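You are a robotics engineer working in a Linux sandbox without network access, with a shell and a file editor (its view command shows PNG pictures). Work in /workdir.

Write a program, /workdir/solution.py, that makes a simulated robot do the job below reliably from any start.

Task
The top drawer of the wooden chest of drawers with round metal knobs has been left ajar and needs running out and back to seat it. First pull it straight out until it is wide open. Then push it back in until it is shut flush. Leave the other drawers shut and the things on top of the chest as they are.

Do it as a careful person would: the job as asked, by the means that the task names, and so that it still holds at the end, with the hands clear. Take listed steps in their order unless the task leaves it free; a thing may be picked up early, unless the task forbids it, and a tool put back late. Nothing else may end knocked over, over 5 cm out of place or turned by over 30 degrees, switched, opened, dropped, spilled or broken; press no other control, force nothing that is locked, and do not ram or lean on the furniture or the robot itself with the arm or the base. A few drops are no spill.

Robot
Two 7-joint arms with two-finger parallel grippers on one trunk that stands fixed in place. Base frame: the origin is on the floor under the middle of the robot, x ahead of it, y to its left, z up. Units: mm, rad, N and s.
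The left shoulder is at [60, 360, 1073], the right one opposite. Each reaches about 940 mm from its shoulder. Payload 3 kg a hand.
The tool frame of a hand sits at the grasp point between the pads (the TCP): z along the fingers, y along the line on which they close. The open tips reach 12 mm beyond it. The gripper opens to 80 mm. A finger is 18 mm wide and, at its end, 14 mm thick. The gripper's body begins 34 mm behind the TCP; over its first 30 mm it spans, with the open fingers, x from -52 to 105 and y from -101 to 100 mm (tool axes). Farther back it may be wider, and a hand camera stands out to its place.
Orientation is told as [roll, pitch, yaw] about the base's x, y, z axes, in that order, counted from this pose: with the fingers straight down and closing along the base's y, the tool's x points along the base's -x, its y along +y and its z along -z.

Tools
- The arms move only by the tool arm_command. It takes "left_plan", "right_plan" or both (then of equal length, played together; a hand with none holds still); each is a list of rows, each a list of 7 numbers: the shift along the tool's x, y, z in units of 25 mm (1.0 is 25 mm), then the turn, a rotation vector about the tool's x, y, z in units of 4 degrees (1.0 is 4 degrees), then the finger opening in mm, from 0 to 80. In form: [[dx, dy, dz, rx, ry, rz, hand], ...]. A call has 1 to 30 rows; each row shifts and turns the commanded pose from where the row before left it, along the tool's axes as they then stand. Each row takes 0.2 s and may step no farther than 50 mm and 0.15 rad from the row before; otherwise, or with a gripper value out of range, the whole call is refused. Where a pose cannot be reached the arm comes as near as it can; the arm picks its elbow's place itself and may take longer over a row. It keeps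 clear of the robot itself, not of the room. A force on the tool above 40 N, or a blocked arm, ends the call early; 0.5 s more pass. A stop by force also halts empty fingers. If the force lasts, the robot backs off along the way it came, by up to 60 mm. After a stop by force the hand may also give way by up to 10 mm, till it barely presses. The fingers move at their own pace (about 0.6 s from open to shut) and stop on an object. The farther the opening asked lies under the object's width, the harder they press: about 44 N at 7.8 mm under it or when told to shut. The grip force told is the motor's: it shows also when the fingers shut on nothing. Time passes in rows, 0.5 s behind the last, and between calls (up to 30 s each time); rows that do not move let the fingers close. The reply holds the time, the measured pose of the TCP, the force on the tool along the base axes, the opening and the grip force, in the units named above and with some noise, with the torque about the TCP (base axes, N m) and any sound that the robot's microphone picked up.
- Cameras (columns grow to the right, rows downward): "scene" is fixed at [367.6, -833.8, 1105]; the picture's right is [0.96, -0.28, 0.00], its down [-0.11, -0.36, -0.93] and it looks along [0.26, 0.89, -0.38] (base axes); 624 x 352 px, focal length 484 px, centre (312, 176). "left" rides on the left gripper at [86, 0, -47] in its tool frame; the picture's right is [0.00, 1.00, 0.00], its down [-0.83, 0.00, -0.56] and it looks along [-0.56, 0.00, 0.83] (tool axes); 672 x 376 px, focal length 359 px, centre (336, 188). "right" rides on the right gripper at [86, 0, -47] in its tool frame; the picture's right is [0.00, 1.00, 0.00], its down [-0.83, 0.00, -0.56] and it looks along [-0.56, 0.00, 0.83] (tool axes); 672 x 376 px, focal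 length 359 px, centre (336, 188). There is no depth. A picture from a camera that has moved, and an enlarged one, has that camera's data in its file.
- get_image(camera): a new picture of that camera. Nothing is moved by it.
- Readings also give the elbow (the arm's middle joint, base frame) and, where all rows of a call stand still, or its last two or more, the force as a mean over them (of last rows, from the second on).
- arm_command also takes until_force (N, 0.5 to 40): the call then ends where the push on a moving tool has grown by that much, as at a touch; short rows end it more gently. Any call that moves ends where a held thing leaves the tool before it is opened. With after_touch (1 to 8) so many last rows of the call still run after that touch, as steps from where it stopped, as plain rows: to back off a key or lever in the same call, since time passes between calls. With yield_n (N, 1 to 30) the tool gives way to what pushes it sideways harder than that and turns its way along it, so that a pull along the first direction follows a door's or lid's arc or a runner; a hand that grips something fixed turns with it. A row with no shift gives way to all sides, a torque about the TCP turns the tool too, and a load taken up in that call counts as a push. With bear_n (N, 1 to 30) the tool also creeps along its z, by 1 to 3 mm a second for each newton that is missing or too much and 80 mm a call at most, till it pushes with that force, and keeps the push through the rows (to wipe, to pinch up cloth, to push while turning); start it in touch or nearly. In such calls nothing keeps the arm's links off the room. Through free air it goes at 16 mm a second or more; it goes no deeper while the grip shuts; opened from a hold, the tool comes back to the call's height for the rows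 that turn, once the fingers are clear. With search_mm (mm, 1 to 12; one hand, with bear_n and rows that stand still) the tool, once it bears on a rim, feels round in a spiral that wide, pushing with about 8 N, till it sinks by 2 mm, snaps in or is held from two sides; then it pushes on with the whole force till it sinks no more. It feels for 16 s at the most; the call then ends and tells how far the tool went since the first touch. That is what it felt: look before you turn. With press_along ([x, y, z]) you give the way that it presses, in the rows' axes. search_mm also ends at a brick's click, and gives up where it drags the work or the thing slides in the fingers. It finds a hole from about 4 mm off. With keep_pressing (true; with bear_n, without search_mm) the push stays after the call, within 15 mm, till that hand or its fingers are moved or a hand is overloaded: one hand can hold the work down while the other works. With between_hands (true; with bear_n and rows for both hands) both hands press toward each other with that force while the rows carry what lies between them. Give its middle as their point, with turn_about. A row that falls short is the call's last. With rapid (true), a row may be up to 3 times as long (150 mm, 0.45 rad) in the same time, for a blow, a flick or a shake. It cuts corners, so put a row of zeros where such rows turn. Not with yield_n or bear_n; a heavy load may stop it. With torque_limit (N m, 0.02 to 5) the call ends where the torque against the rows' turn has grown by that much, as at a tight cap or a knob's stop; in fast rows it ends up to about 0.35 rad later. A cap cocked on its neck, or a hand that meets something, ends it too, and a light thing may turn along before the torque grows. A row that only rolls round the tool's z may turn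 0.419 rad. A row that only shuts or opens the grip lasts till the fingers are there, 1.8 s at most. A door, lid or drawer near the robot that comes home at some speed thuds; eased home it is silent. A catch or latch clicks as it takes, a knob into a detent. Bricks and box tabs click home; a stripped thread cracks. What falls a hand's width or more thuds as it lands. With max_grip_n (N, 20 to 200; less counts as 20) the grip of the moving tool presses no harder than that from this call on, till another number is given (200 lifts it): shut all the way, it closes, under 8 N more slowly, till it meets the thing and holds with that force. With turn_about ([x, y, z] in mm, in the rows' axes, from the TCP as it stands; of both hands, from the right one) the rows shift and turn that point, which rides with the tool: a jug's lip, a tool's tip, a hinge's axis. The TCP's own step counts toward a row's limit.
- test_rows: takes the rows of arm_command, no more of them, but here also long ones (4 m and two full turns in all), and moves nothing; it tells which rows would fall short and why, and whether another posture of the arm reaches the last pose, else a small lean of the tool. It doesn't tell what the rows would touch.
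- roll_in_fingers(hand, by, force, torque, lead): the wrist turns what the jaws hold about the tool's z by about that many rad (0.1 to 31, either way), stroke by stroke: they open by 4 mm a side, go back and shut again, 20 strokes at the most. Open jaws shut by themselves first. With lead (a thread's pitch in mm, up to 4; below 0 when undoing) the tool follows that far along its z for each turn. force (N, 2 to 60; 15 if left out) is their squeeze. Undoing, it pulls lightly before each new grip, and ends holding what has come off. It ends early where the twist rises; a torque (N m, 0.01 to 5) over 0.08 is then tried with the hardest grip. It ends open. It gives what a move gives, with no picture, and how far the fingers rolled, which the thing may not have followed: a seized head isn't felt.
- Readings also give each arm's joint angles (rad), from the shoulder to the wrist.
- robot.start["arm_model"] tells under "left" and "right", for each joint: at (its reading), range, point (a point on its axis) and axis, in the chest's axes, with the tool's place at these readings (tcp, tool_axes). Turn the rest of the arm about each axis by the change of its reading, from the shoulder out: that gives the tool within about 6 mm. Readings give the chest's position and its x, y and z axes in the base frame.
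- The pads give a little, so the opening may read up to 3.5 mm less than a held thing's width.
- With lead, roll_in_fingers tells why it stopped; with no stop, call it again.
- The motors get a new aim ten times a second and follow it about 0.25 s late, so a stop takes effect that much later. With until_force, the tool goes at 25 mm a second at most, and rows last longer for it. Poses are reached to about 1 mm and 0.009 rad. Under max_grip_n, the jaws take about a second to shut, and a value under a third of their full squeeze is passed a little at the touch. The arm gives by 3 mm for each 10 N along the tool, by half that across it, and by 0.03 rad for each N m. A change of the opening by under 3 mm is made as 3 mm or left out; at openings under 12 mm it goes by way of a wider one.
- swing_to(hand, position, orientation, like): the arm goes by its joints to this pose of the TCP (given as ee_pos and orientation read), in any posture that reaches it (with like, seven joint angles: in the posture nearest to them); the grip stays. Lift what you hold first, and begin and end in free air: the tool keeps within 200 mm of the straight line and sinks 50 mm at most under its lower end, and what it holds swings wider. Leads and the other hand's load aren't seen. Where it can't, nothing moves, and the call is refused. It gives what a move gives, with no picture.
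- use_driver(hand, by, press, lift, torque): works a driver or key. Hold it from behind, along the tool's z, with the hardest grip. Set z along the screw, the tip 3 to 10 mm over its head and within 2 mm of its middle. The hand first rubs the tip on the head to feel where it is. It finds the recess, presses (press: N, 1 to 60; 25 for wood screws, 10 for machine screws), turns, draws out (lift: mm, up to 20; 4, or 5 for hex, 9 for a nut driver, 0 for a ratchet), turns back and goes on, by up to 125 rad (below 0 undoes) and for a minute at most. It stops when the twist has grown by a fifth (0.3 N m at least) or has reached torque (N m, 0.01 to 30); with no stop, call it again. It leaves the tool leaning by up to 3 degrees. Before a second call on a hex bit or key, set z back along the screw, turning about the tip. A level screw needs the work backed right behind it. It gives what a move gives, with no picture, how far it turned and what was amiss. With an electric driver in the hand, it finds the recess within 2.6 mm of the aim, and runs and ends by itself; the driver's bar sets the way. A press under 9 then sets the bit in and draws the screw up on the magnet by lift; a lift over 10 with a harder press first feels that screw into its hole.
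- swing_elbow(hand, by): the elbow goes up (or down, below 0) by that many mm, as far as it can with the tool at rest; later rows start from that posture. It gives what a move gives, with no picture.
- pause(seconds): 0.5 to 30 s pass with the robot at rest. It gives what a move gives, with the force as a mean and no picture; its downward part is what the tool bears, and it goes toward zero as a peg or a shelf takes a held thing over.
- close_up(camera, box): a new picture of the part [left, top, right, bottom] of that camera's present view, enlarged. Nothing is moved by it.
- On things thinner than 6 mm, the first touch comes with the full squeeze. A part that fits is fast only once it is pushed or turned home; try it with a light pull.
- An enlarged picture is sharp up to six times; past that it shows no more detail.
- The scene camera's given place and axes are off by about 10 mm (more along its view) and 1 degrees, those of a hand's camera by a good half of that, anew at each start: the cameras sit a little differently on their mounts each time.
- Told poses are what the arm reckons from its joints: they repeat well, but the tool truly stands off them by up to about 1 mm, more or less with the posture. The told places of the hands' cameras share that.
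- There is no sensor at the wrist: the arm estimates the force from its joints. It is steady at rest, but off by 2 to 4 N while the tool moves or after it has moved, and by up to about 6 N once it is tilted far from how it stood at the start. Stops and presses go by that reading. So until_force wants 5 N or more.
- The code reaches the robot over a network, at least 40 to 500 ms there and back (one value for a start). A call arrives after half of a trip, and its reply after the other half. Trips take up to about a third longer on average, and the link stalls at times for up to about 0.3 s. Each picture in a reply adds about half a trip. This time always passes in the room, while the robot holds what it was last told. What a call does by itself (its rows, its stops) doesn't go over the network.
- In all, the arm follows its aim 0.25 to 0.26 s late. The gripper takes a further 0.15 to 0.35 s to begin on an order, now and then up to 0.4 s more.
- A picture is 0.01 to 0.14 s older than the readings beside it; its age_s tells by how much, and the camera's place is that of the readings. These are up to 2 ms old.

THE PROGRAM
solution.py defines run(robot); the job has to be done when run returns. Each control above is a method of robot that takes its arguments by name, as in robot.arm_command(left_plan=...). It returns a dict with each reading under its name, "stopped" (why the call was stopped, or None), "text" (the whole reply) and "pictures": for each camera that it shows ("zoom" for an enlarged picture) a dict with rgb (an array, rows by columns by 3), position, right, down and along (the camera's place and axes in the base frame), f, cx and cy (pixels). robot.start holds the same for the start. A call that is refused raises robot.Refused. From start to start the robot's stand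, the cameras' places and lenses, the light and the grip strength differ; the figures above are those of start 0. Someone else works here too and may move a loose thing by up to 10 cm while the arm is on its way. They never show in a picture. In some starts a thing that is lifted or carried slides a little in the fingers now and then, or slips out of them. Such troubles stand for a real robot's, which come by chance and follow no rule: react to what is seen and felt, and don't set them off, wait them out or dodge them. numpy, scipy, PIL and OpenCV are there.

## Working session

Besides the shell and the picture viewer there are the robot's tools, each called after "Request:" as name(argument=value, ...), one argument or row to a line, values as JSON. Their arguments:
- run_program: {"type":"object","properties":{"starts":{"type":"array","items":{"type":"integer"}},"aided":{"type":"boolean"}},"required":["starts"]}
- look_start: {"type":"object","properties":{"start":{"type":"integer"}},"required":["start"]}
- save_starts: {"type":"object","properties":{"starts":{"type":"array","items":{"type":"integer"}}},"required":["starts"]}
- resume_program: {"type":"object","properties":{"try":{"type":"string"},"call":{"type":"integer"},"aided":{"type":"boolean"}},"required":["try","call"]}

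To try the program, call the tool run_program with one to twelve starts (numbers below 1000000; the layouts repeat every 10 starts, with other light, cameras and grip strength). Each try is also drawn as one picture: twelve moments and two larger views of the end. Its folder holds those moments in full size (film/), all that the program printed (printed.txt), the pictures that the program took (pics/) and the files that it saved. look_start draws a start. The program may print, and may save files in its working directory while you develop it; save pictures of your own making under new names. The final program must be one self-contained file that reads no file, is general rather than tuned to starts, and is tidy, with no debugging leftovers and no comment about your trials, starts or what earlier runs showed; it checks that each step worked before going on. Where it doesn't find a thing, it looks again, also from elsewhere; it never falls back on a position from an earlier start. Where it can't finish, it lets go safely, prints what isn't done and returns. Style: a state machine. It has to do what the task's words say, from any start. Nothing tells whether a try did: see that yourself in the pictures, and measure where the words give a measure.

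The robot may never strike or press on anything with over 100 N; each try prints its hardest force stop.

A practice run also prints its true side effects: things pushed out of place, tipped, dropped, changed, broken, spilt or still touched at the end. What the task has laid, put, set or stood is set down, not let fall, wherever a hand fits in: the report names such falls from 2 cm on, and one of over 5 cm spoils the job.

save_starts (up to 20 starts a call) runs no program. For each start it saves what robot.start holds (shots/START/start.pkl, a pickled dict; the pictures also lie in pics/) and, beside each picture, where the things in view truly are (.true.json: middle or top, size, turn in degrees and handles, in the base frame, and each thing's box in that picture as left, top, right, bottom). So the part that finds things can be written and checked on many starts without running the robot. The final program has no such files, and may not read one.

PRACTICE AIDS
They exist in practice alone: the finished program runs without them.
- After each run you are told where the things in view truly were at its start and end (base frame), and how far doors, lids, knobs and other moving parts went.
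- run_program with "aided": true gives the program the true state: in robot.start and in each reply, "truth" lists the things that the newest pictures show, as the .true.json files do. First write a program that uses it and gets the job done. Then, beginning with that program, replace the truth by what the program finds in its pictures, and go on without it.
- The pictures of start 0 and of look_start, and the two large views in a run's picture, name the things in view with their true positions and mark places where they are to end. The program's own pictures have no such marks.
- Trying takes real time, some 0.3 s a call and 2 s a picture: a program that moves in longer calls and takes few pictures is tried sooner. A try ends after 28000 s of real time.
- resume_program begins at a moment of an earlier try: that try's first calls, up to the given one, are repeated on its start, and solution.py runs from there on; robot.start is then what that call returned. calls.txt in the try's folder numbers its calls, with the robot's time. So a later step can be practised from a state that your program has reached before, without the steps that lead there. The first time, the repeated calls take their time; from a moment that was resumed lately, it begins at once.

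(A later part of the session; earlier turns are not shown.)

Request:
run_program(
  starts=[1,2,3,4],
  aided=true,
)

```text
start 1: the program ran to its end; ended at 114 s after 62 calls; force stops 1, the hardest at 40 N; side effects: none; picture: runs/007_start1/film.png
truly, at the start (base frame, mm): top chest drawer middle [817.0, -200.0, 679.0], slid to 50.0 (shut 0.0, open 343.0); index card middle [808.0, -50.0, 800.0], turned -90.0 degrees; kitchen scale middle [878.0, 180.0, 809.0], turned -90.0 degrees; microfibre cloth middle [865.0, -367.0, 803.0], its own corners [[732.0, -240.0, 803.0], [737.0, -490.0, 803.0], [989.0, -488.0, 803.0], [985.0, -239.0, 804.0]], 100% lying open; tape measure middle [877.0, 50.0, 686.0], turned 20.0 degrees
truly, at the end (base frame, mm): top chest drawer middle [867.0, -200.0, 679.0], slid to 0.0 (shut 0.0, open 343.0); index card middle [808.0, -50.0, 800.0], turned -90.0 degrees; kitchen scale middle [878.0, 180.0, 809.0], turned -90.0 degrees; ink pad middle [1018.0, -120.0, 808.0], turned -90.0 degrees; tumbler middle [838.0, -600.0, 846.0], turned 0.0 degrees; rubber stamp middle [1038.0, 0.0, 839.0], turned -90.0 degrees; microfibre cloth middle [865.0, -367.0, 803.0], its own corners [[732.0, -240.0, 803.0], [737.0, -490.0, 803.0], [989.0, -488.0, 803.0], [985.0, -239.0, 804.0]], 100% lying open
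truly, parts that move: top chest drawer slides from 0 (shut) to 343 (open) mm: 50 at the start, 0 to 343 on the way, 0 at the end; kitchen scale tare button slides from 0 (shut) to 2 (open) mm: -0 at the start, -0 to -0 on the way, -0 at the end; second chest drawer slides from 0 (shut) to 343 (open) mm: 0 at the start, 0 to 0 on the way, 0 at the end; dial turns from 0 (shut) to 355 (open) degrees: 0 at the start, 0 to 0 on the way, 0 at the end
192, -0.894, 2.316, -0.459, 0.138, 1.604] []
go left [514.9  52.6 698.4] -> [512.8, 52.4, 698.3] [0.686, -0.656, -0.464] F [-17.1, 3.1, -0.6] w 34.2 None t 81.5
    now 182.0 slip 1.2 grip 21.2 q [1.745, 1.246, -0.908, 2.171, -0.471, 0.112, 1.518] []
go left [586.8  52.4 698.3] -> [585.6, 52.3, 698.2] [0.687, -0.656, -0.464] F [-15.8, 4.3, -0.7] w 34.2 None t 88.1
    now 109.9 slip 0.5 grip 20.8 q [1.557, 1.286, -0.902, 1.99, -0.473, 0.122, 1.426] []
go left [659.6  52.3 698.2] -> [656.9, 52.6, 698.2] [0.687, -0.656, -0.464] F [-17.6, 4.5, -3.0] w 34.2 None t 94.7
    now 38.8 slip 0.3 grip 21.0 q [1.351, 1.314, -0.866, 1.772, -0.506, 0.173, 1.353] []
go left [730.9  52.6 698.2] -> [696.7, 52.5, 698.1] [0.687, -0.656, -0.464] F [-0.1, -1.4, -0.3] w 34.2 stopped in row 18 (left hand): the force on the tool changed by as much as was asked; the commanded pose now lies on the row's line, as far along as the tool got t 98.8
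    now 0.0 slip -0.7 grip 21.1 q [1.239, 1.339, -0.838, 1.632, -0.496, 0.211, 1.288] ['heard: click']
go left [702.7  52.5 698.1] -> [696.7, 52.5, 698.1] [0.688, -0.66, -0.466] F [-18.7, 2.8, 0.8] w 34.2 None t 100.2
    now -0.0 slip -0.7 grip 20.6 q [1.241, 1.342, -0.84, 1.632, -0.496, 0.208, 1.292] []
go left [698.7  52.5 698.1] -> [697.3, 52.5, 698.4] [0.688, -0.655, -0.464] F [-21.7, 4.7, 0.6] w 34.2 None t 101.2
    now -0.0 slip -1.3 grip 20.9 q [1.236, 1.339, -0.836, 1.628, -0.494, 0.215, 1.285] []
go left [699.3  52.5 698.4] -> [699.2, 52.3, 698.3] [0.69, -0.655, -0.464] F [-22.1, 5.6, -0.1] w 34.3 None t 102.2
    now -0.0 slip -3.2 grip 20.7 q [1.23, 1.34, -0.834, 1.62, -0.494, 0.218, 1.281] []
go left [701.2  52.3 698.3] -> [701.6, 52.3, 698.3] [0.688, -0.655, -0.464] F [-21.8, 5.3, 1.7] w 34.2 None t 103.2
    now -0.0 slip -5.6 grip 20.7 q [1.223, 1.342, -0.833, 1.611, -0.494, 0.22, 1.278] []
go left [691.6  52.3 698.3] -> [701.8, 52.3, 698.4] [0.69, -0.658, -0.466] F [8.3, -1.8, 0.5] w 34.2 None t 105.0
    now 0.0 slip -5.8 grip 20.7 q [1.227, 1.344, -0.836, 1.614, -0.492, 0.216, 1.281] []
OPEN now 0.0 slip -5.8 grip 0.1 q [1.227, 1.344, -0.836, 1.613, -0.492, 0.216, 1.279] []
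go left [656.  53. 698.] -> [652.2, 54.2, 698.8] [0.677, -0.661, -0.461] F [-1.4, 0.2, -1.5] w 80.0 None t 107.8
go left [582.86  45.93 710.25] -> [583.5, 46.0, 710.3] [0.688, -0.661, -0.459] F [-0.8, -0.1, 0.4] w 80.0 None t 109.0
go left [607.39  53.   855.  ] -> [606.9, 52.1, 854.8] [-0.005, -0.173, -0.005] F [-0.3, -0.3, -0.4] w 80.0 None t 112.6

start 2: the program ran to its end; ended at 134 s after 63 calls; force stops 0; side effects: none; picture: runs/007_start2/film.png
truly, at the start (base frame, mm): top chest drawer middle [867.0, -350.0, 679.0], slid to 50.0 (shut 0.0, open 343.0); kitchen scale middle [928.0, 30.0, 809.0], turned -90.0 degrees; index card middle [858.0, -200.0, 800.0], turned -90.0 degrees; tape measure middle [927.0, -100.0, 686.0], turned 20.0 degrees
truly, at the end (base frame, mm): top chest drawer middle [917.0, -350.0, 679.0], slid to 0.0 (shut 0.0, open 343.0); index card middle [858.0, -200.0, 800.0], turned -90.0 degrees; kitchen scale middle [928.0, 30.0, 809.0], turned -90.0 degrees; tape measure middle [977.0, -100.0, 686.0], turned 20.0 degrees; ink pad middle [1068.0, -270.0, 808.0], turned -90.0 degrees; rubber stamp middle [1088.0, -150.0, 839.0], turned -90.0 degrees
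truly, parts that move: top chest drawer slides from 0 (shut) to 343 (open) mm: 50 at the start, -0 to 343 on the way, 0 at the end; kitchen scale tare button slides from 0 (shut) to 2 (open) mm: -0 at the start, -0 to -0 on the way, -0 at the end; second chest drawer slides from 0 (shut) to 343 (open) mm: 0 at the start, 0 to 0 on the way, 0 at the end; dial turns from 0 (shut) to 355 (open) degrees: 0 at the start, 0 to 0 on the way, 0 at the end
, 1.916] []
go right [552.9 -95.8 699. ] -> [551.8, -95.7, 698.9] [-0.693, -0.655, 0.47] F [-18.8, -5.2, -1.2] w 34.2 None t 95.8
    now 196.5 slip -2.3 grip 35.6 q [-0.281, 1.215, 0.92, 2.119, -2.274, 1.504, 1.791] []
go right [625.8 -95.7 698.9] -> [623.8, -95.7, 698.9] [-0.693, -0.655, 0.47] F [-19.0, -7.2, -2.3] w 34.2 None t 102.6
    now 124.8 slip -2.6 grip 35.6 q [-0.269, 1.257, 0.899, 1.925, -2.29, 1.398, 1.67] []
go right [697.8 -95.7 698.9] -> [696.8, -95.7, 698.8] [-0.693, -0.652, 0.469] F [-20.2, -7.5, -0.6] w 34.2 None t 109.5
    now 52.1 slip -2.9 grip 35.6 q [-0.229, 1.325, 0.885, 1.684, -2.29, 1.29, 1.539] []
go right [770.8 -95.7 698.8] -> [748.8, -95.6, 698.8] [-0.693, -0.652, 0.469] F [-3.0, -1.9, -0.9] w 34.2 stopped in row 23 (right hand): the force on the tool changed by as much as was asked; the commanded pose now lies on the row's line, as far along as the tool got t 115.0
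    now -0.0 slip -2.8 grip 36.2 q [-0.183, 1.395, 0.88, 1.478, -2.283, 1.21, 1.433] ['heard: click']
go right [754.8 -95.6 698.8] -> [748.8, -95.6, 698.8] [-0.693, -0.649, 0.466] F [-20.4, -7.9, 2.7] w 34.2 None t 116.6
    now -0.0 slip -2.8 grip 35.9 q [-0.182, 1.395, 0.88, 1.473, -2.276, 1.21, 1.429] []
go right [750.8 -95.6 698.8] -> [748.9, -95.6, 698.7] [-0.693, -0.649, 0.466] F [-25.6, -10.9, 5.3] w 34.2 None t 117.8
    now -0.0 slip -2.9 grip 36.2 q [-0.18, 1.396, 0.878, 1.471, -2.274, 1.21, 1.428] []
go right [750.9 -95.6 698.7] -> [748.9, -95.6, 698.7] [-0.693, -0.647, 0.466] F [-28.6, -10.0, 4.9] w 34.2 None t 119.0
    now -0.0 slip -2.9 grip 36.1 q [-0.18, 1.396, 0.878, 1.47, -2.271, 1.21, 1.426] []
go right [750.9 -95.6 698.7] -> [749.7, -95.5, 698.8] [-0.695, -0.644, 0.466] F [-35.2, -13.4, 7.0] w 34.2 None t 120.3
    now -0.0 slip -3.7 grip 36.0 q [-0.176, 1.398, 0.878, 1.464, -2.269, 1.21, 1.421] []
go right [739.7 -95.5 698.8] -> [750.2, -95.5, 698.8] [-0.696, -0.647, 0.468] F [-6.1, -4.4, 0.1] w 34.2 None t 122.5
    now -0.0 slip -4.2 grip 36.7 q [-0.176, 1.395, 0.874, 1.466, -2.271, 1.208, 1.426] []
OPEN now 0.0 slip -4.2 grip 0.0 q [-0.176, 1.393, 0.874, 1.468, -2.271, 1.208, 1.428] []
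go right [706. -97. 698.] -> [706.9, -97.7, 697.4] [-0.682, -0.665, 0.463] F [0.9, -1.7, -1.5] w 80.2 None t 126.0
go right [632.86 -89.93 710.25] -> [633.2, -89.5, 710.6] [-0.688, -0.661, 0.468] F [0.5, -1.2, 0.3] w 80.2 None t 127.4
go right [657.39 -97.   855.  ] -> [657.5, -97.5, 854.3] [0.005, -0.171, -0.001] F [-0.4, -0.2, -0.2] w 80.2 None t 132.0

start 3: the program ran to its end; ended at 124 s after 63 calls; force stops 0; side effects: none; picture: runs/007_start3/film.png
truly, at the start (base frame, mm): top chest drawer middle [867.0, -300.0, 679.0], slid to 50.0 (shut 0.0, open 343.0); kitchen scale tare button middle [842.0, 25.0, 819.0], slid to -0.0 (shut 0.0, open 2.0); index card middle [858.0, -150.0, 800.0], turned -90.0 degrees; kitchen scale middle [928.0, 80.0, 809.0], turned -90.0 degrees; microfibre cloth middle [915.0, -467.0, 803.0], its own corners [[782.0, -340.0, 803.0], [787.0, -590.0, 803.0], [1039.0, -588.0, 803.0], [1035.0, -339.0, 804.0]], 100% lying open
truly, at the end (base frame, mm): top chest drawer middle [917.0, -300.0, 679.0], slid to 0.0 (shut 0.0, open 343.0); kitchen scale tare button middle [842.0, 25.0, 819.0], slid to -0.0 (shut 0.0, open 2.0); index card middle [858.0, -150.0, 800.0], turned -90.0 degrees; kitchen scale middle [928.0, 80.0, 809.0], turned -90.0 degrees; tape measure middle [977.0, -50.0, 686.0], turned 20.0 degrees; ink pad middle [1068.0, -220.0, 808.0], turned -90.0 degrees; rubber stamp middle [1088.0, -100.0, 839.0], turned -90.0 degrees
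truly, parts that move: top chest drawer slides from 0 (shut) to 343 (open) mm: 50 at the start, 0 to 343 on the way, 0 at the end; kitchen scale tare button slides from 0 (shut) to 2 (open) mm: -0 at the start, -0 to -0 on the way, -0 at the end; second chest drawer slides from 0 (shut) to 343 (open) mm: 0 at the start, 0 to 0 on the way, 0 at the end
9, 0.168, 1.637] []
go right [556.8 -46.2 699.3] -> [555.3, -46.3, 699.1] [-0.703, -0.655, 0.476] F [-14.6, -6.2, 3.3] w 34.0 None t 89.3
    now 191.0 slip -0.3 grip 40.9 q [1.611, 1.241, -0.89, 2.04, -0.592, 0.161, 1.545] []
go right [629.3 -46.3 699.1] -> [627.6, -46.3, 699.1] [-0.703, -0.653, 0.476] F [-13.7, -4.1, 2.0] w 34.0 None t 96.0
    now 118.8 slip -0.4 grip 40.8 q [1.419, 1.281, -0.866, 1.841, -0.579, 0.188, 1.438] []
go right [701.6 -46.3 699.1] -> [700.5, -46.4, 698.8] [-0.705, -0.651, 0.476] F [-13.9, -4.8, 1.4] w 34.0 None t 102.7
    now 46.2 slip -0.7 grip 40.8 q [1.211, 1.328, -0.812, 1.592, -0.555, 0.257, 1.312] []
go right [774.5 -46.4 698.8] -> [747.1, -46.4, 698.7] [-0.707, -0.651, 0.476] F [-0.3, -1.8, -0.2] w 34.0 stopped in row 21 (right hand): the force on the tool changed by as much as was asked; the commanded pose now lies on the row's line, as far along as the tool got t 107.6
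    now 0.0 slip -1.1 grip 40.8 q [1.073, 1.375, -0.768, 1.396, -0.529, 0.319, 1.22] ['heard: click']
go right [753.1 -46.4 698.7] -> [747.2, -46.4, 698.7] [-0.707, -0.655, 0.478] F [-17.6, -5.2, 1.3] w 34.0 None t 109.1
    now -0.0 slip -1.2 grip 40.8 q [1.075, 1.377, -0.77, 1.395, -0.529, 0.316, 1.223] []
go right [749.2 -46.4 698.7] -> [747.6, -46.4, 698.7] [-0.705, -0.652, 0.478] F [-23.5, -8.1, 3.6] w 34.0 None t 110.2
    now -0.0 slip -1.6 grip 41.2 q [1.072, 1.377, -0.768, 1.391, -0.529, 0.318, 1.22] []
go right [749.6 -46.4 698.7] -> [747.9, -46.3, 698.7] [-0.705, -0.652, 0.478] F [-26.7, -8.9, 3.9] w 34.0 None t 111.2
    now -0.0 slip -1.9 grip 40.9 q [1.07, 1.379, -0.766, 1.389, -0.529, 0.319, 1.218] []
go right [749.9 -46.3 698.7] -> [749.6, -46.6, 699.0] [-0.705, -0.651, 0.477] F [-29.0, -9.8, 4.8] w 34.0 None t 112.3
    now -0.0 slip -3.6 grip 40.1 q [1.063, 1.381, -0.763, 1.379, -0.527, 0.325, 1.213] []
go right [739.6 -46.6 699. ] -> [750.0, -46.6, 698.9] [-0.707, -0.655, 0.478] F [2.2, -1.0, 0.9] w 34.0 None t 114.3
    now 0.0 slip -4.0 grip 40.8 q [1.066, 1.381, -0.768, 1.384, -0.527, 0.319, 1.218] []
OPEN now 0.0 slip -3.7 grip 0.1 q [1.066, 1.374, -0.766, 1.391, -0.525, 0.311, 1.22] []
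go right [706. -47. 698.] -> [706.2, -46.9, 698.2] [-0.693, -0.66, 0.47] F [3.0, -2.2, -0.4] w 79.9 None t 116.9
go right [632.86 -39.93 710.25] -> [632.7, -39.7, 709.7] [-0.681, -0.662, 0.461] F [1.7, -2.3, 0.6] w 79.9 None t 118.3
go right [657.39 -47.   855.  ] -> [657.4, -46.0, 855.0] [0.0, -0.171, 0.002] F [0.6, 0.4, 0.5] w 79.9 None t 122.0

start 4: the program ran to its end; ended at 143 s after 69 calls; force stops 0; side effects: none; picture: runs/007_start4/film.png
truly, at the start (base frame, mm): top chest drawer middle [896.0, 401.0, 679.0], slid to 50.0 (shut 0.0, open 343.0); kitchen scale middle [670.0, 713.0, 809.0], turned -45.0 degrees; index card middle [783.0, 501.0, 800.0], turned -45.0 degrees
truly, at the end (base frame, mm): top chest drawer middle [931.0, 436.0, 679.0], slid to 0.0 (shut 0.0, open 343.0); index card middle [783.0, 501.0, 800.0], turned -45.0 degrees; kitchen scale middle [670.0, 713.0, 809.0], turned -45.0 degrees; ink pad middle [981.0, 599.0, 808.0], turned -45.0 degrees; rubber stamp middle [911.0, 699.0, 839.0], turned -45.0 degrees
truly, parts that move: top chest drawer slides from 0 (shut) to 343 (open) mm: 50 at the start, 0 to 317 on the way, 0 at the end; kitchen scale tare button slides from 0 (shut) to 2 (open) mm: -0 at the start, -0 to -0 on the way, -0 at the end; second chest drawer slides from 0 (shut) to 343 (open) mm: 0 at the start, 0 to 0 on the way, 0 at the end; dial turns from 0 (shut) to 355 (open) degrees: 0 at the start, 0 to 0 on the way, 0 at the end
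 1.932, 1.866] []
go left [513.29 374.89 698.8 ] -> [505.8, 367.5, 698.7] [0.674, -0.6, 0.262] F [-9.8, -6.4, 1.4] w 34.9 None t 104.4
    now 179.1 slip -0.6 grip 27.1 q [-1.058, 1.478, 1.077, 2.386, -2.327, 1.923, 1.859] []
go left [558.13 419.83 698.7 ] -> [559.0, 420.5, 698.8] [0.674, -0.599, 0.262] F [-13.6, -3.6, -0.1] w 34.9 None t 111.3
    now 104.2 slip -0.8 grip 27.4 q [-1.11, 1.449, 1.072, 2.265, -2.365, 1.791, 1.728] []
go left [611.33 472.83 698.8 ] -> [612.2, 473.5, 698.7] [0.674, -0.599, 0.264] F [-15.1, -3.4, -0.7] w 34.9 None t 118.2
    now 29.1 slip -0.8 grip 27.1 q [-1.114, 1.424, 1.058, 2.103, -2.374, 1.649, 1.623] []
go left [664.53 525.83 698.7 ] -> [633.0, 494.4, 698.8] [0.675, -0.599, 0.267] F [1.6, 0.1, 1.2] w 34.9 stopped in row 14 (left hand): the force on the tool changed by as much as was asked; the commanded pose now lies on the row's line, as far along as the tool got t 121.9
    now 0.0 slip -1.2 grip 27.2 q [-1.105, 1.419, 1.051, 2.032, -2.37, 1.597, 1.585] ['heard: click']
go left [637.24 498.64 698.8 ] -> [633.0, 494.4, 698.8] [0.676, -0.595, 0.269] F [-13.5, -6.4, 4.1] w 34.8 None t 123.8
    now -0.0 slip -1.2 grip 27.0 q [-1.101, 1.419, 1.051, 2.026, -2.363, 1.595, 1.583] []
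go left [634.41 495.81 698.8 ] -> [633.0, 494.4, 698.8] [0.676, -0.593, 0.271] F [-17.7, -9.3, 4.6] w 34.8 None t 125.3
    now -0.0 slip -1.2 grip 27.3 q [-1.1, 1.419, 1.051, 2.025, -2.36, 1.595, 1.583] []
go left [634.41 495.81 698.8 ] -> [634.8, 496.3, 698.7] [0.679, -0.593, 0.269] F [-17.1, -7.8, 4.0] w 35.0 None t 126.7
    now -0.0 slip -3.8 grip 26.8 q [-1.098, 1.419, 1.049, 2.018, -2.36, 1.595, 1.58] []
go left [636.21 497.71 698.7 ] -> [636.3, 497.6, 698.3] [0.679, -0.592, 0.267] F [-17.0, -7.7, 4.2] w 34.7 None t 128.2
    now -0.0 slip -5.8 grip 27.1 q [-1.098, 1.419, 1.047, 2.012, -2.36, 1.588, 1.573] []
go left [629.23 490.53 698.3 ] -> [636.3, 497.6, 698.3] [0.681, -0.599, 0.262] F [7.3, 1.3, 0.8] w 34.6 None t 130.9
    now 0.0 slip -5.8 grip 26.9 q [-1.096, 1.414, 1.044, 2.018, -2.365, 1.587, 1.581] []
OPEN now -0.0 slip -5.1 grip 0.2 q [-1.093, 1.414, 1.044, 2.016, -2.363, 1.59, 1.585] []
go left [603.07 466.07 698.  ] -> [600.9, 466.3, 698.7] [0.674, -0.66, 0.323] F [1.5, 1.5, -0.5] w 79.9 None t 134.5
go left [556.36 409.36 710.25] -> [556.8, 409.4, 710.4] [0.684, -0.66, 0.325] F [2.5, 0.4, -1.0] w 79.9 None t 136.0
go left [568.7 431.7 855. ] -> [569.2, 431.0, 855.1] [0.005, -0.173, 0.78] F [1.0, 0.7, 0.4] w 79.9 None t 140.5
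```

```bash
cd /workdir; f(){ grep -v "TEST.*stretched" $1 | sed -e 's/go left //; s/go right //; s/the commanded pose.*got//; s/^\[[^]]*\] -> //' | cut -c1-190 | awk '{if ($1=="now"||$1=="q") printf "%s\n",$0; else printf "\n%s",$0}' | grep -v '^$'; }; f runs/007_start1/printed.txt | head -30; echo;  f runs/007_start4/printed.txt | head -34
```

```text
both [470.1, 230.0, 960.1] [469.6, -230.2, 959.8] None
both [449.3, 450.2, 948.7] [450.4, -450.2, 949.8] None
TEST left [646.  53. 698.] -307 left hand would fall short: row 28, 29, 30 (row 28: the arm would meet the robot's body; short by 11.0 mm and 0.0 rad; no clear posture reaches the last pose 
TEST right [646.  53. 698.] 413 right hand would fall short: row 28, 29, 30 (row 28: the arm would meet the robot's body; short by 12.0 mm and 0.0 rad; no clear posture reaches the last pose
TEST right [ 646. -453.  698.] -93 right hand would fall short: row 28, 29, 30 (row 28: the arm would meet the robot's body; short by 14.0 mm and 0.0 rad; no clear posture reaches the last p
CHOSEN left [646.  53. 698.]
[592.0, 52.8, 840.6] [0.005, -0.174, 0.0] F [0.5, 0.3, 0.9] w 80.0 None t 8.6    q [0.607, 0.494, -0.077, 2.084, -0.14, 0.422, 0.665]
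[578.8, 16.2, 837.5] [0.506, 0.014, -1.098] F [0.5, 1.0, 0.8] w 80.0 None t 12.8    q [0.829, 0.538, -0.204, 2.026, -0.794, 0.511, 0.25]
[546.7, 3.4, 784.6] [0.904, 0.129, -1.21] F [1.0, -0.9, -1.8] w 80.0 None t 15.6    q [1.171, 0.712, -0.41, 2.011, -1.279, 0.648, 0.744]
[532.4, 46.2, 709.9] [0.686, -0.66, -0.463] F [-1.0, -0.8, -1.3] w 80.0 None t 19.7    q [1.255, 0.892, -0.522, 2.025, -1.356, 0.511, 2.005]
[586.1, 47.6, 707.6] [0.688, -0.656, -0.463] F [0.0, 0.0, -0.8] w 80.0 None t 21.9    q [1.154, 0.958, -0.518, 1.892, -1.326, 0.482, 1.906]
[605.1, 52.0, 697.5] [0.679, -0.658, -0.461] F [0.7, -0.4, -2.0] w 80.0 None t 23.9
[647.8, 54.2, 697.8] [0.681, -0.658, -0.463] F [-1.8, 0.6, -0.1] w 80.0 None t 26.2
GRIP now 50.0 slip -2.2 grip 21.6 q [1.028, 1.058, -0.504, 1.712, -1.29, 0.445, 1.803] []
[639.5, 52.7, 697.7] [0.682, -0.663, -0.465] F [14.8, -4.9, -2.2] w 34.2 None t 30.6    now 58.5 slip -2.0 grip 20.9 q [1.049, 1.047, -0.511, 1.738, -1.304, 0.447, 1.833] []
[565.7, 52.5, 698.1] [0.682, -0.661, -0.464] F [15.5, -7.8, -4.0] w 34.2 None t 37.2    now 131.9 slip -1.6 grip 21.2 q [1.189, 0.958, -0.525, 1.937, -1.374, 0.475, 1.99] []
[493.9, 52.7, 698.0] [0.682, -0.661, -0.462] F [15.7, -6.8, -7.1] w 34.2 None t 43.8    now 203.5 slip -1.4 grip 21.3 q [1.452, 0.949, -0.653, 2.114, -1.279, 0.412, 2.072] []
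[421.4, 52.5, 698.3] [0.682, -0.66, -0.462] F [15.6, -4.2, -6.1] w 34.2 None t 50.4    now 275.7 slip -1.1 grip 20.8 q [1.827, 1.044, -0.827, 2.297, -0.922, 0.26, 1.965] []
[368.5, 52.5, 698.3] [0.682, -0.66, -0.462] F [-4.8, -0.4, -1.8] w 34.2 stopped in row 23 (left hand): the force on the tool changed by as much as was asked;  t 55.7    now 328.6 slip -1.1 grip 21.0 q [2.07, 1.101, -0.859, 2.423, -0.52, 0.209, 1.749] []
[363.6, 52.6, 698.2] [0.684, -0.66, -0.465] F [15.7, -3.5, -3.0] w 34.2 None t 57.9    now 333.5 slip -1.1 grip 20.4 q [2.082, 1.098, -0.855, 2.429, -0.515, 0.215, 1.752] []
[353.7, 52.3, 698.4] [0.682, -0.66, -0.463] F [-0.9, 0.1, -1.0] w 34.2 stopped in row 6 (left hand): the force on the tool changed by as much as was asked;  t 59.6    now 343.0 slip -0.7 grip 21.6 q [2.101, 1.086, -0.848, 2.442, -0.508, 0.227, 1.759] []
[353.7, 52.3, 698.4] [0.682, -0.66, -0.463] F [16.5, -6.0, -2.3] w 34.2 None t 61.0    now 343.0 slip -0.7 grip 20.8 q [2.122, 1.103, -0.852, 2.449, -0.436, 0.216, 1.707] []
[353.3, 52.3, 698.5] [0.682, -0.662, -0.463] F [20.2, -6.4, -1.8] w 34.3 None t 62.0    now 343.0 slip -0.3 grip 20.8 q [2.126, 1.105, -0.852, 2.449, -0.436, 0.216, 1.709] []
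[351.3, 52.3, 698.4] [0.684, -0.662, -0.463] F [21.2, -6.6, -1.2] w 34.3 None t 63.0    now 343.0 slip 1.7 grip 21.2 q [2.129, 1.101, -0.852, 2.452, -0.435, 0.22, 1.71] []
[350.5, 52.5, 698.6] [0.682, -0.661, -0.462] F [-1.4, 0.1, -0.3] w 34.2 stopped in row 2 (left hand): the force on the tool passed its limit at 40 N (the readings are from after the stop); t    now 343.0 slip 2.5 grip 21.3 q [2.131, 1.101, -0.852, 2.452, -0.433, 0.218, 1.71] []
[354.7, 52.4, 698.3] [0.683, -0.66, -0.462] F [-16.3, 2.1, -2.0] w 34.2 None t 65.7    now 338.8 slip 2.5 grip 21.1 q [2.121, 1.105, -0.853, 2.447, -0.435, 0.213, 1.703] []
[368.7, 52.4, 698.4] [0.684, -0.658, -0.464] F [-16.8, 4.5, -1.4] w 34.2 None t 68.3    now 324.9 slip 2.4 grip 20.4 q [2.089, 1.121, -0.86, 2.428, -0.44, 0.199, 1.686] []
[440.9, 52.6, 698.4] [0.686, -0.658, -0.464] F [-16.8, 2.5, -0.9] w 34.2 None t 74.9    now 253.4 slip 1.7 grip 20.9 q [1.923, 1.192, -0.894, 2.316, -0.459, 0.138, 1.604] []
[512.8, 52.4, 698.3] [0.686, -0.656, -0.464] F [-17.1, 3.1, -0.6] w 34.2 None t 81.5    now 182.0 slip 1.2 grip 21.2 q [1.745, 1.246, -0.908, 2.171, -0.471, 0.112, 1.518] []
[585.6, 52.3, 698.2] [0.687, -0.656, -0.464] F [-15.8, 4.3, -0.7] w 34.2 None t 88.1    now 109.9 slip 0.5 grip 20.8 q [1.557, 1.286, -0.902, 1.99, -0.473, 0.122, 1.426] []

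both [469.6, 229.1, 959.4] [469.5, -229.8, 959.7] None
both [450.3, 450.2, 950.6] [450.9, -450.0, 951.1] None
TEST left [596. 459. 698.] -309 every row is in reach
CHOSEN left [596. 459. 698.]
[556.9, 420.5, 839.6] [0.004, -0.173, 0.787] F [0.3, 1.2, 1.4] w 80.0 None t 12.1    q [-0.398, 0.279, 0.236, 2.454, -0.555, 0.321, 1.131]
[575.3, 384.0, 838.2] [0.506, 0.021, -0.313] F [0.9, 0.9, 1.0] w 80.0 None t 17.4    q [-0.237, 0.342, 0.265, 2.318, -1.093, 0.66, 0.634]
[560.7, 354.5, 784.1] [0.904, 0.129, -0.423] F [1.8, 0.9, 0.7] w 80.0 None t 21.3    q [0.03, 0.538, 0.209, 2.258, -1.45, 1.021, 0.974]
[521.4, 371.4, 710.8] [0.683, -0.665, 0.325] F [1.4, 0.7, -0.4] w 80.0 None t 27.6    q [-0.843, 1.182, 0.983, 2.313, -2.063, 1.716, 2.07]
[557.2, 414.1, 706.8] [0.681, -0.658, 0.325] F [2.7, 0.8, 0.6] w 80.0 None t 31.6    q [-0.892, 1.173, 0.951, 2.234, -2.115, 1.628, 1.972]
[567.6, 431.5, 697.7] [0.693, -0.656, 0.316] F [2.0, 0.4, -0.4] w 80.0 None t 35.0
[598.2, 460.0, 697.8] [0.68, -0.656, 0.325] F [1.3, 0.0, 0.1] w 80.0 None t 37.5
GRIP now 50.0 slip -1.9 grip 27.2 q [-0.913, 1.19, 0.908, 2.11, -2.166, 1.534, 1.878] []
[592.5, 454.6, 698.2] [0.684, -0.661, 0.321] F [13.6, 9.0, 0.4] w 34.2 None t 42.9    now 57.3 slip -1.7 grip 27.1 q [-0.906, 1.183, 0.906, 2.126, -2.162, 1.545, 1.897] []
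[541.3, 403.2, 698.2] [0.684, -0.661, 0.321] F [14.0, 7.3, -0.4] w 34.2 None t 49.8    now 129.7 slip -1.6 grip 27.3 q [-0.874, 1.185, 0.939, 2.262, -2.119, 1.655, 2.018] []
[489.9, 352.0, 698.6] [0.684, -0.661, 0.321] F [12.7, 7.1, -0.2] w 34.2 None t 56.7    now 202.2 slip -1.5 grip 26.9 q [-0.925, 1.381, 1.042, 2.379, -2.189, 1.916, 2.063] []
[438.8, 301.1, 698.4] [0.684, -0.661, 0.321] F [15.0, 6.2, -0.2] w 34.2 None t 63.6    now 274.1 slip -1.3 grip 26.6 q [-0.962, 1.674, 1.094, 2.466, -2.334, 2.227, 2.063] []
[428.7, 290.7, 698.3] [0.684, -0.661, 0.319] F [15.4, 6.8, -0.3] w 34.2 None t 66.1    now 288.4 slip -1.1 grip 27.0 q [-0.955, 1.719, 1.094, 2.477, -2.351, 2.276, 2.07] []
[426.3, 288.7, 698.4] [0.686, -0.665, 0.314] F [16.5, 4.3, -4.0] w 34.2 None t 67.6    now 291.4 slip -1.0 grip 26.9 q [-0.948, 1.721, 1.093, 2.48, -2.351, 2.279, 2.077] []
[424.2, 286.2, 698.5] [0.686, -0.66, 0.311] F [16.5, 4.5, -4.1] w 34.2 None t 69.1    now 294.4 slip -0.7 grip 26.8 q [-0.944, 1.723, 1.094, 2.484, -2.347, 2.281, 2.077] []
[422.4, 284.5, 698.2] [0.686, -0.654, 0.309] F [17.8, 3.6, -7.5] w 34.2 None t 70.6    now 296.9 slip -0.8 grip 27.0 q [-0.941, 1.724, 1.094, 2.485, -2.342, 2.281, 2.079] []
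[420.2, 282.4, 698.4] [0.684, -0.65, 0.302] F [16.9, 2.9, -10.7] w 34.3 None t 72.1    now 299.9 slip -0.7 grip 26.7 q [-0.939, 1.723, 1.094, 2.491, -2.339, 2.281, 2.079] []
[418.0, 280.3, 698.4] [0.684, -0.65, 0.302] F [18.4, 2.4, -10.5] w 34.3 None t 73.5    now 303.1 slip -0.9 grip 27.0 q [-0.934, 1.728, 1.094, 2.491, -2.335, 2.286, 2.084] []
[416.0, 278.0, 698.3] [0.683, -0.646, 0.295] F [18.6, 1.5, -11.2] w 34.4 None t 75.0    now 306.0 slip -0.7 grip 27.3 q [-0.93, 1.728, 1.093, 2.496, -2.334, 2.285, 2.084] []
[413.7, 275.8, 698.5] [0.681, -0.64, 0.288] F [19.1, 0.4, -14.8] w 34.5 None t 76.5    now 308.8 slip -0.4 grip 27.3 q [-0.927, 1.728, 1.093, 2.499, -2.332, 2.283, 2.084] []
[411.9, 274.2, 698.5] [0.679, -0.635, 0.281] F [19.3, 0.7, -15.0] w 34.6 None t 78.0    now 311.2 slip -0.3 grip 27.4 q [-0.925, 1.726, 1.093, 2.505, -2.33, 2.281, 2.08] []
[409.3, 271.3, 698.7] [0.677, -0.63, 0.274] F [21.4, -0.7, -19.2] w 34.7 None t 79.7    now 314.7 slip 0.0 grip 27.6 q [-0.922, 1.726, 1.093, 2.51, -2.327, 2.279, 2.08] []
[409.2, 271.3, 698.7] [0.677, -0.63, 0.274] F [21.3, -0.8, -19.2] w 34.7 None t 80.8    now 314.8 slip 0.0 grip 27.1 q [-0.922, 1.726, 1.093, 2.51, -2.327, 2.279, 2.08] []
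[408.5, 270.5, 698.5] [0.677, -0.63, 0.274] F [21.4, -0.7, -18.9] w 34.7 None t 82.3    now 315.8 slip 0.1 grip 27.2 q [-0.92, 1.728, 1.093, 2.51, -2.327, 2.283, 2.082] []
[407.7, 269.8, 698.5] [0.675, -0.625, 0.267] F [21.7, -1.5, -19.1] w 34.8 None t 83.8    now 317.0 slip -0.1 grip 26.8 q [-0.92, 1.726, 1.091, 2.513, -2.327, 2.278, 2.077] []
[407.6, 269.7, 698.5] [0.677, -0.618, 0.267] F [9.4, -11.6, -20.1] w 34.8 None t 86.3    now 317.0 slip 0.1 grip 27.1 q [-0.918, 1.723, 1.093, 2.512, -2.318, 2.274, 2.075] []
[414.0, 276.1, 698.6] [0.675, -0.607, 0.257] F [-1.6, -17.8, -19.5] w 34.9 None t 89.2    now 308.2 slip -0.2 grip 27.0 q [-0.923, 1.676, 1.093, 2.51, -2.295, 2.22, 2.061] []
[464.8, 326.4, 698.7] [0.672, -0.606, 0.257] F [-1.2, -16.2, -15.7] w 35.0 None t 96.1    now 236.9 slip -0.4 grip 27.1 q [-1.002, 1.534, 1.08, 2.459, -2.304, 2.037, 1.957] []
[504.8, 366.4, 698.8] [0.674, -0.609, 0.26] F [8.9, 4.7, 0.6] w 34.9 stopped in row 24 (left hand): the force on the tool changed by as much as was asked;  t 101.7    now 180.7 slip -0.7 grip 27.4 q [-1.058, 1.484, 1.075, 2.393, -2.335, 1.932, 1.866] []
[505.8, 367.5, 698.7] [0.674, -0.6, 0.262] F [-9.8, -6.4, 1.4] w 34.9 None t 104.4    now 179.1 slip -0.6 grip 27.1 q [-1.058, 1.478, 1.077, 2.386, -2.327, 1.923, 1.859] []
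```

```bash
cd /workdir; f(){ grep -v "TEST.*stretched" $1 | sed -e 's/go left //; s/go right //; s/the commanded pose.*got//; s/^\[[^]]*\] -> //' | cut -c1-190 | awk '{if ($1=="now"||$1=="q") printf "%s\n",$0; else printf "\n%s",$0}' | grep -v '^$'; }; f runs/007_start2/printed.txt | head -27; echo;  f runs/007_start3/printed.txt | head -27
```

```text
both [469.4, 230.1, 959.4] [469.7, -229.9, 960.1] None
both [449.5, 450.3, 950.6] [450.1, -449.9, 950.5] None
TEST left [696. -97. 698.] -457 left hand would fall short: row 6 (row 6: joint 2 at its end (1 is at the shoulder); short by 18.0 mm and 0.0 rad; no clear posture reaches the last pose from
TEST right [696. -97. 698.] 263 every row is in reach
TEST right [ 696. -603.  698.] -243 every row is in reach
CHOSEN right [696. -97. 698.]
[639.8, -96.7, 840.4] [-0.002, -0.173, 0.004] F [-0.4, -0.2, 0.0] w 80.2 None t 12.0    q [0.401, 0.539, 0.028, 2.0, -0.197, 0.452, 0.592]
[628.1, -60.2, 837.8] [-0.51, 0.021, 1.096] F [-0.1, -1.7, -1.0] w 80.2 None t 17.1    q [0.639, 0.567, -0.122, 1.97, -0.86, 0.501, 0.188]
[597.7, -47.0, 784.7] [-0.901, 0.124, 1.211] F [-0.9, -1.6, 0.6] w 80.2 None t 20.8    q [1.012, 0.723, -0.384, 1.976, -1.408, 0.592, 0.754]
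[582.2, -90.6, 709.1] [-0.682, -0.661, 0.458] F [0.3, -1.7, 0.5] w 80.2 None t 25.5    q [1.03, 0.88, -0.435, 1.974, -1.559, 0.524, 2.049]
[635.8, -91.6, 707.6] [-0.688, -0.656, 0.466] F [-1.0, -2.0, 0.7] w 80.2 None t 28.6    q [0.937, 0.953, -0.428, 1.824, -1.513, 0.49, 1.93]
[655.9, -96.7, 697.7] [-0.684, -0.659, 0.464] F [0.3, -0.6, 0.5] w 80.2 None t 31.6
[697.9, -97.2, 697.8] [-0.683, -0.661, 0.463] F [-1.4, -0.4, 0.1] w 80.2 None t 34.1
GRIP now 50.0 slip -1.8 grip 35.8 q [0.82, 1.065, -0.407, 1.62, -1.447, 0.461, 1.801] []
[690.6, -96.5, 697.8] [-0.684, -0.665, 0.468] F [17.0, 6.3, 0.1] w 34.2 None t 39.1    now 57.2 slip -1.8 grip 36.0 q [0.836, 1.054, -0.414, 1.646, -1.468, 0.461, 1.833] []
[619.0, -96.3, 698.1] [-0.683, -0.661, 0.464] F [-4.7, 0.4, 0.5] w 34.2 stopped in row 30 (right hand): the force on the tool changed by as much as was asked;  t 45.8    now 128.5 slip -1.5 grip 35.6 q [0.972, 0.958, -0.447, 1.862, -1.552, 0.48, 2.007] []
[615.3, -96.4, 697.9] [-0.684, -0.663, 0.466] F [15.5, 4.7, -7.5] w 34.2 None t 48.3    now 132.4 slip -1.7 grip 35.9 q [0.981, 0.951, -0.449, 1.874, -1.562, 0.485, 2.023] []
[589.1, -96.2, 698.0] [-0.68, -0.66, 0.462] F [-7.0, -2.9, -0.8] w 34.2 stopped in row 12 (right hand): the force on the tool changed by as much as was asked;  t 51.4    now 159.0 slip -2.1 grip 36.0 q [1.016, 0.916, -0.442, 1.946, -1.581, 0.503, 2.07] []
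[586.2, -96.0, 698.3] [-0.691, -0.663, 0.471] F [16.8, 4.9, -9.5] w 34.2 None t 53.9    now 161.4 slip -1.6 grip 35.5 q [0.826, 0.857, -0.229, 1.958, -1.696, 0.658, 2.066] []
[512.9, -95.8, 698.8] [-0.693, -0.663, 0.471] F [17.2, 4.0, -12.2] w 34.2 None t 60.7    now 234.4 slip -1.3 grip 36.3 q [0.176, 0.859, 0.522, 2.171, -1.983, 1.178, 2.065] []
[439.3, -95.8, 699.0] [-0.691, -0.663, 0.469] F [18.7, 3.5, -13.4] w 34.2 None t 67.6    now 308.1 slip -1.4 grip 36.0 q [-0.122, 1.061, 0.862, 2.346, -2.121, 1.55, 2.065] []
[404.2, -95.7, 699.1] [-0.693, -0.665, 0.47] F [-1.4, -0.2, -0.7] w 34.2 stopped in row 16 (right hand): the force on the tool changed by as much as was asked;  t 71.7    now 343.0 slip -1.2 grip 36.0 q [-0.202, 1.189, 0.951, 2.416, -2.182, 1.719, 2.061] []
[404.2, -95.7, 699.2] [-0.696, -0.667, 0.473] F [13.9, 3.7, -1.2] w 34.2 None t 73.3    now 343.0 slip -1.2 grip 36.5 q [-0.199, 1.187, 0.949, 2.417, -2.183, 1.721, 2.065] []
[404.1, -95.7, 699.2] [-0.698, -0.669, 0.476] F [18.2, 4.8, -1.2] w 34.2 None t 74.6    now 343.0 slip -1.1 grip 35.9 q [-0.206, 1.197, 0.955, 2.419, -2.192, 1.733, 2.059] []
[404.1, -95.7, 699.2] [-0.7, -0.67, 0.478] F [23.5, 6.4, -1.3] w 34.2 None t 75.9    now 343.0 slip -1.1 grip 36.2 q [-0.204, 1.197, 0.953, 2.419, -2.194, 1.735, 2.061] []
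[404.1, -95.7, 699.2] [-0.702, -0.672, 0.478] F [24.6, 4.8, -1.2] w 34.2 None t 77.1    now 343.0 slip -1.1 grip 35.9 q [-0.211, 1.208, 0.956, 2.419, -2.203, 1.745, 2.058] []
[404.1, -95.7, 699.2] [-0.698, -0.668, 0.475] F [5.0, 0.1, -1.2] w 34.2 None t 79.3    now 343.0 slip -1.1 grip 35.9 q [-0.211, 1.204, 0.956, 2.419, -2.197, 1.74, 2.056] []

both [471.1, 229.4, 960.3] [469.7, -229.8, 959.6] None
both [449.9, 450.4, 949.8] [450.9, -450.2, 949.7] None
TEST left [696. -47. 698.] -407 left hand would fall short: row 30 (row 30: the arm would meet the robot's body; short by 5.0 mm and 0.0 rad; no clear posture reaches the last pose from here
TEST right [696. -47. 698.] 313 every row is in reach
TEST right [ 696. -553.  698.] -193 every row is in reach
CHOSEN right [696. -47. 698.]
[640.4, -45.7, 842.0] [0.0, -0.175, -0.001] F [0.2, -2.2, -0.3] w 79.9 None t 11.0    q [0.468, 0.592, 0.035, 1.901, -0.213, 0.506, 0.675]
[629.0, -10.2, 838.8] [-0.504, 0.016, 1.098] F [1.2, -1.7, -0.5] w 79.9 None t 15.6    q [0.665, 0.625, -0.068, 1.857, -0.81, 0.581, 0.182]
[596.5, 2.5, 783.1] [-0.902, 0.129, 1.208] F [1.7, -2.4, 1.0] w 79.9 None t 18.9    q [1.002, 0.77, -0.3, 1.864, -1.304, 0.679, 0.667]
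[583.2, -39.8, 710.6] [-0.682, -0.663, 0.457] F [0.6, 0.0, 0.6] w 79.9 None t 23.2    q [1.087, 0.922, -0.431, 1.885, -1.381, 0.548, 1.923]
[635.7, -41.1, 706.5] [-0.684, -0.658, 0.468] F [2.0, -1.7, 1.1] w 79.9 None t 25.8    q [0.993, 0.998, -0.422, 1.737, -1.344, 0.52, 1.812]
[655.9, -47.3, 698.6] [-0.686, -0.658, 0.464] F [0.7, -2.3, -0.3] w 79.9 None t 28.3
[698.3, -47.4, 698.5] [-0.686, -0.658, 0.464] F [0.6, -2.0, 0.1] w 79.9 None t 30.7
GRIP now 50.0 slip -2.0 grip 41.0 q [0.871, 1.112, -0.396, 1.529, -1.274, 0.508, 1.672] []
[689.0, -46.7, 698.2] [-0.688, -0.662, 0.468] F [17.4, 4.1, 0.2] w 34.0 None t 35.1    now 59.1 slip -2.1 grip 40.9 q [0.894, 1.096, -0.407, 1.562, -1.293, 0.506, 1.707] []
[616.4, -46.7, 698.6] [-0.689, -0.662, 0.468] F [16.9, 3.6, -1.0] w 34.0 None t 41.8    now 131.3 slip -1.7 grip 40.7 q [1.03, 0.993, -0.435, 1.789, -1.379, 0.52, 1.883] []
[562.2, -46.7, 698.6] [-0.693, -0.66, 0.469] F [-1.8, -1.1, -0.7] w 34.0 stopped in row 23 (right hand): the force on the tool changed by as much as was asked;  t 47.1    now 185.3 slip -1.5 grip 40.8 q [1.117, 0.925, -0.433, 1.93, -1.419, 0.553, 1.988] []
[557.1, -46.6, 698.5] [-0.695, -0.661, 0.473] F [16.7, 3.1, -4.3] w 34.0 None t 49.4    now 190.2 slip -1.3 grip 41.3 q [1.127, 0.918, -0.433, 1.944, -1.426, 0.559, 2.002] []
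[483.0, -46.5, 698.7] [-0.696, -0.66, 0.473] F [18.6, -0.2, -8.8] w 34.0 None t 56.1    now 264.2 slip -1.2 grip 40.8 q [1.433, 0.916, -0.6, 2.121, -1.293, 0.473, 2.073] []
[435.5, -46.2, 699.2] [-0.698, -0.66, 0.475] F [-1.3, -2.1, -0.6] w 34.0 stopped in row 21 (right hand): the force on the tool changed by as much as was asked;  t 60.9    now 311.4 slip -0.9 grip 41.3 q [1.635, 0.935, -0.693, 2.224, -1.161, 0.415, 2.073] []
[430.9, -46.2, 699.4] [-0.7, -0.662, 0.477] F [19.2, 2.0, -0.5] w 34.0 None t 63.2    now 315.9 slip -0.8 grip 41.6 q [1.662, 0.941, -0.703, 2.234, -1.143, 0.408, 2.073] []
[403.6, -45.7, 699.2] [-0.698, -0.66, 0.475] F [1.9, -3.1, -0.4] w 34.0 stopped in row 13 (right hand): the force on the tool changed by as much as was asked;  t 66.5    now 343.0 slip -0.6 grip 40.8 q [1.847, 1.007, -0.798, 2.307, -0.923, 0.318, 1.974] []
[403.6, -45.7, 699.3] [-0.7, -0.66, 0.475] F [18.2, 0.9, 0.0] w 34.0 None t 68.0    now 343.0 slip -0.6 grip 41.4 q [1.909, 1.059, -0.838, 2.327, -0.787, 0.267, 1.883] []
[403.5, -45.7, 699.3] [-0.7, -0.66, 0.475] F [24.6, 3.0, -0.1] w 34.0 None t 69.1    now 343.0 slip -0.5 grip 40.3 q [1.936, 1.08, -0.852, 2.335, -0.721, 0.246, 1.838] []
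[403.5, -45.7, 699.3] [-0.7, -0.661, 0.475] F [30.5, 4.5, -0.1] w 34.0 None t 70.2    now 343.0 slip -0.5 grip 40.7 q [1.965, 1.108, -0.864, 2.344, -0.632, 0.227, 1.777] []
[402.3, -46.0, 699.3] [-0.7, -0.663, 0.475] F [32.7, 5.1, -0.1] w 34.0 None t 71.3    now 343.0 slip 0.7 grip 41.2 q [1.986, 1.124, -0.869, 2.353, -0.576, 0.215, 1.74] []
[402.3, -46.0, 699.3] [-0.7, -0.661, 0.475] F [7.8, -1.5, -0.2] w 34.0 None t 73.2    now 343.0 slip 0.7 grip 41.5 q [1.984, 1.124, -0.869, 2.351, -0.576, 0.215, 1.738] []
```

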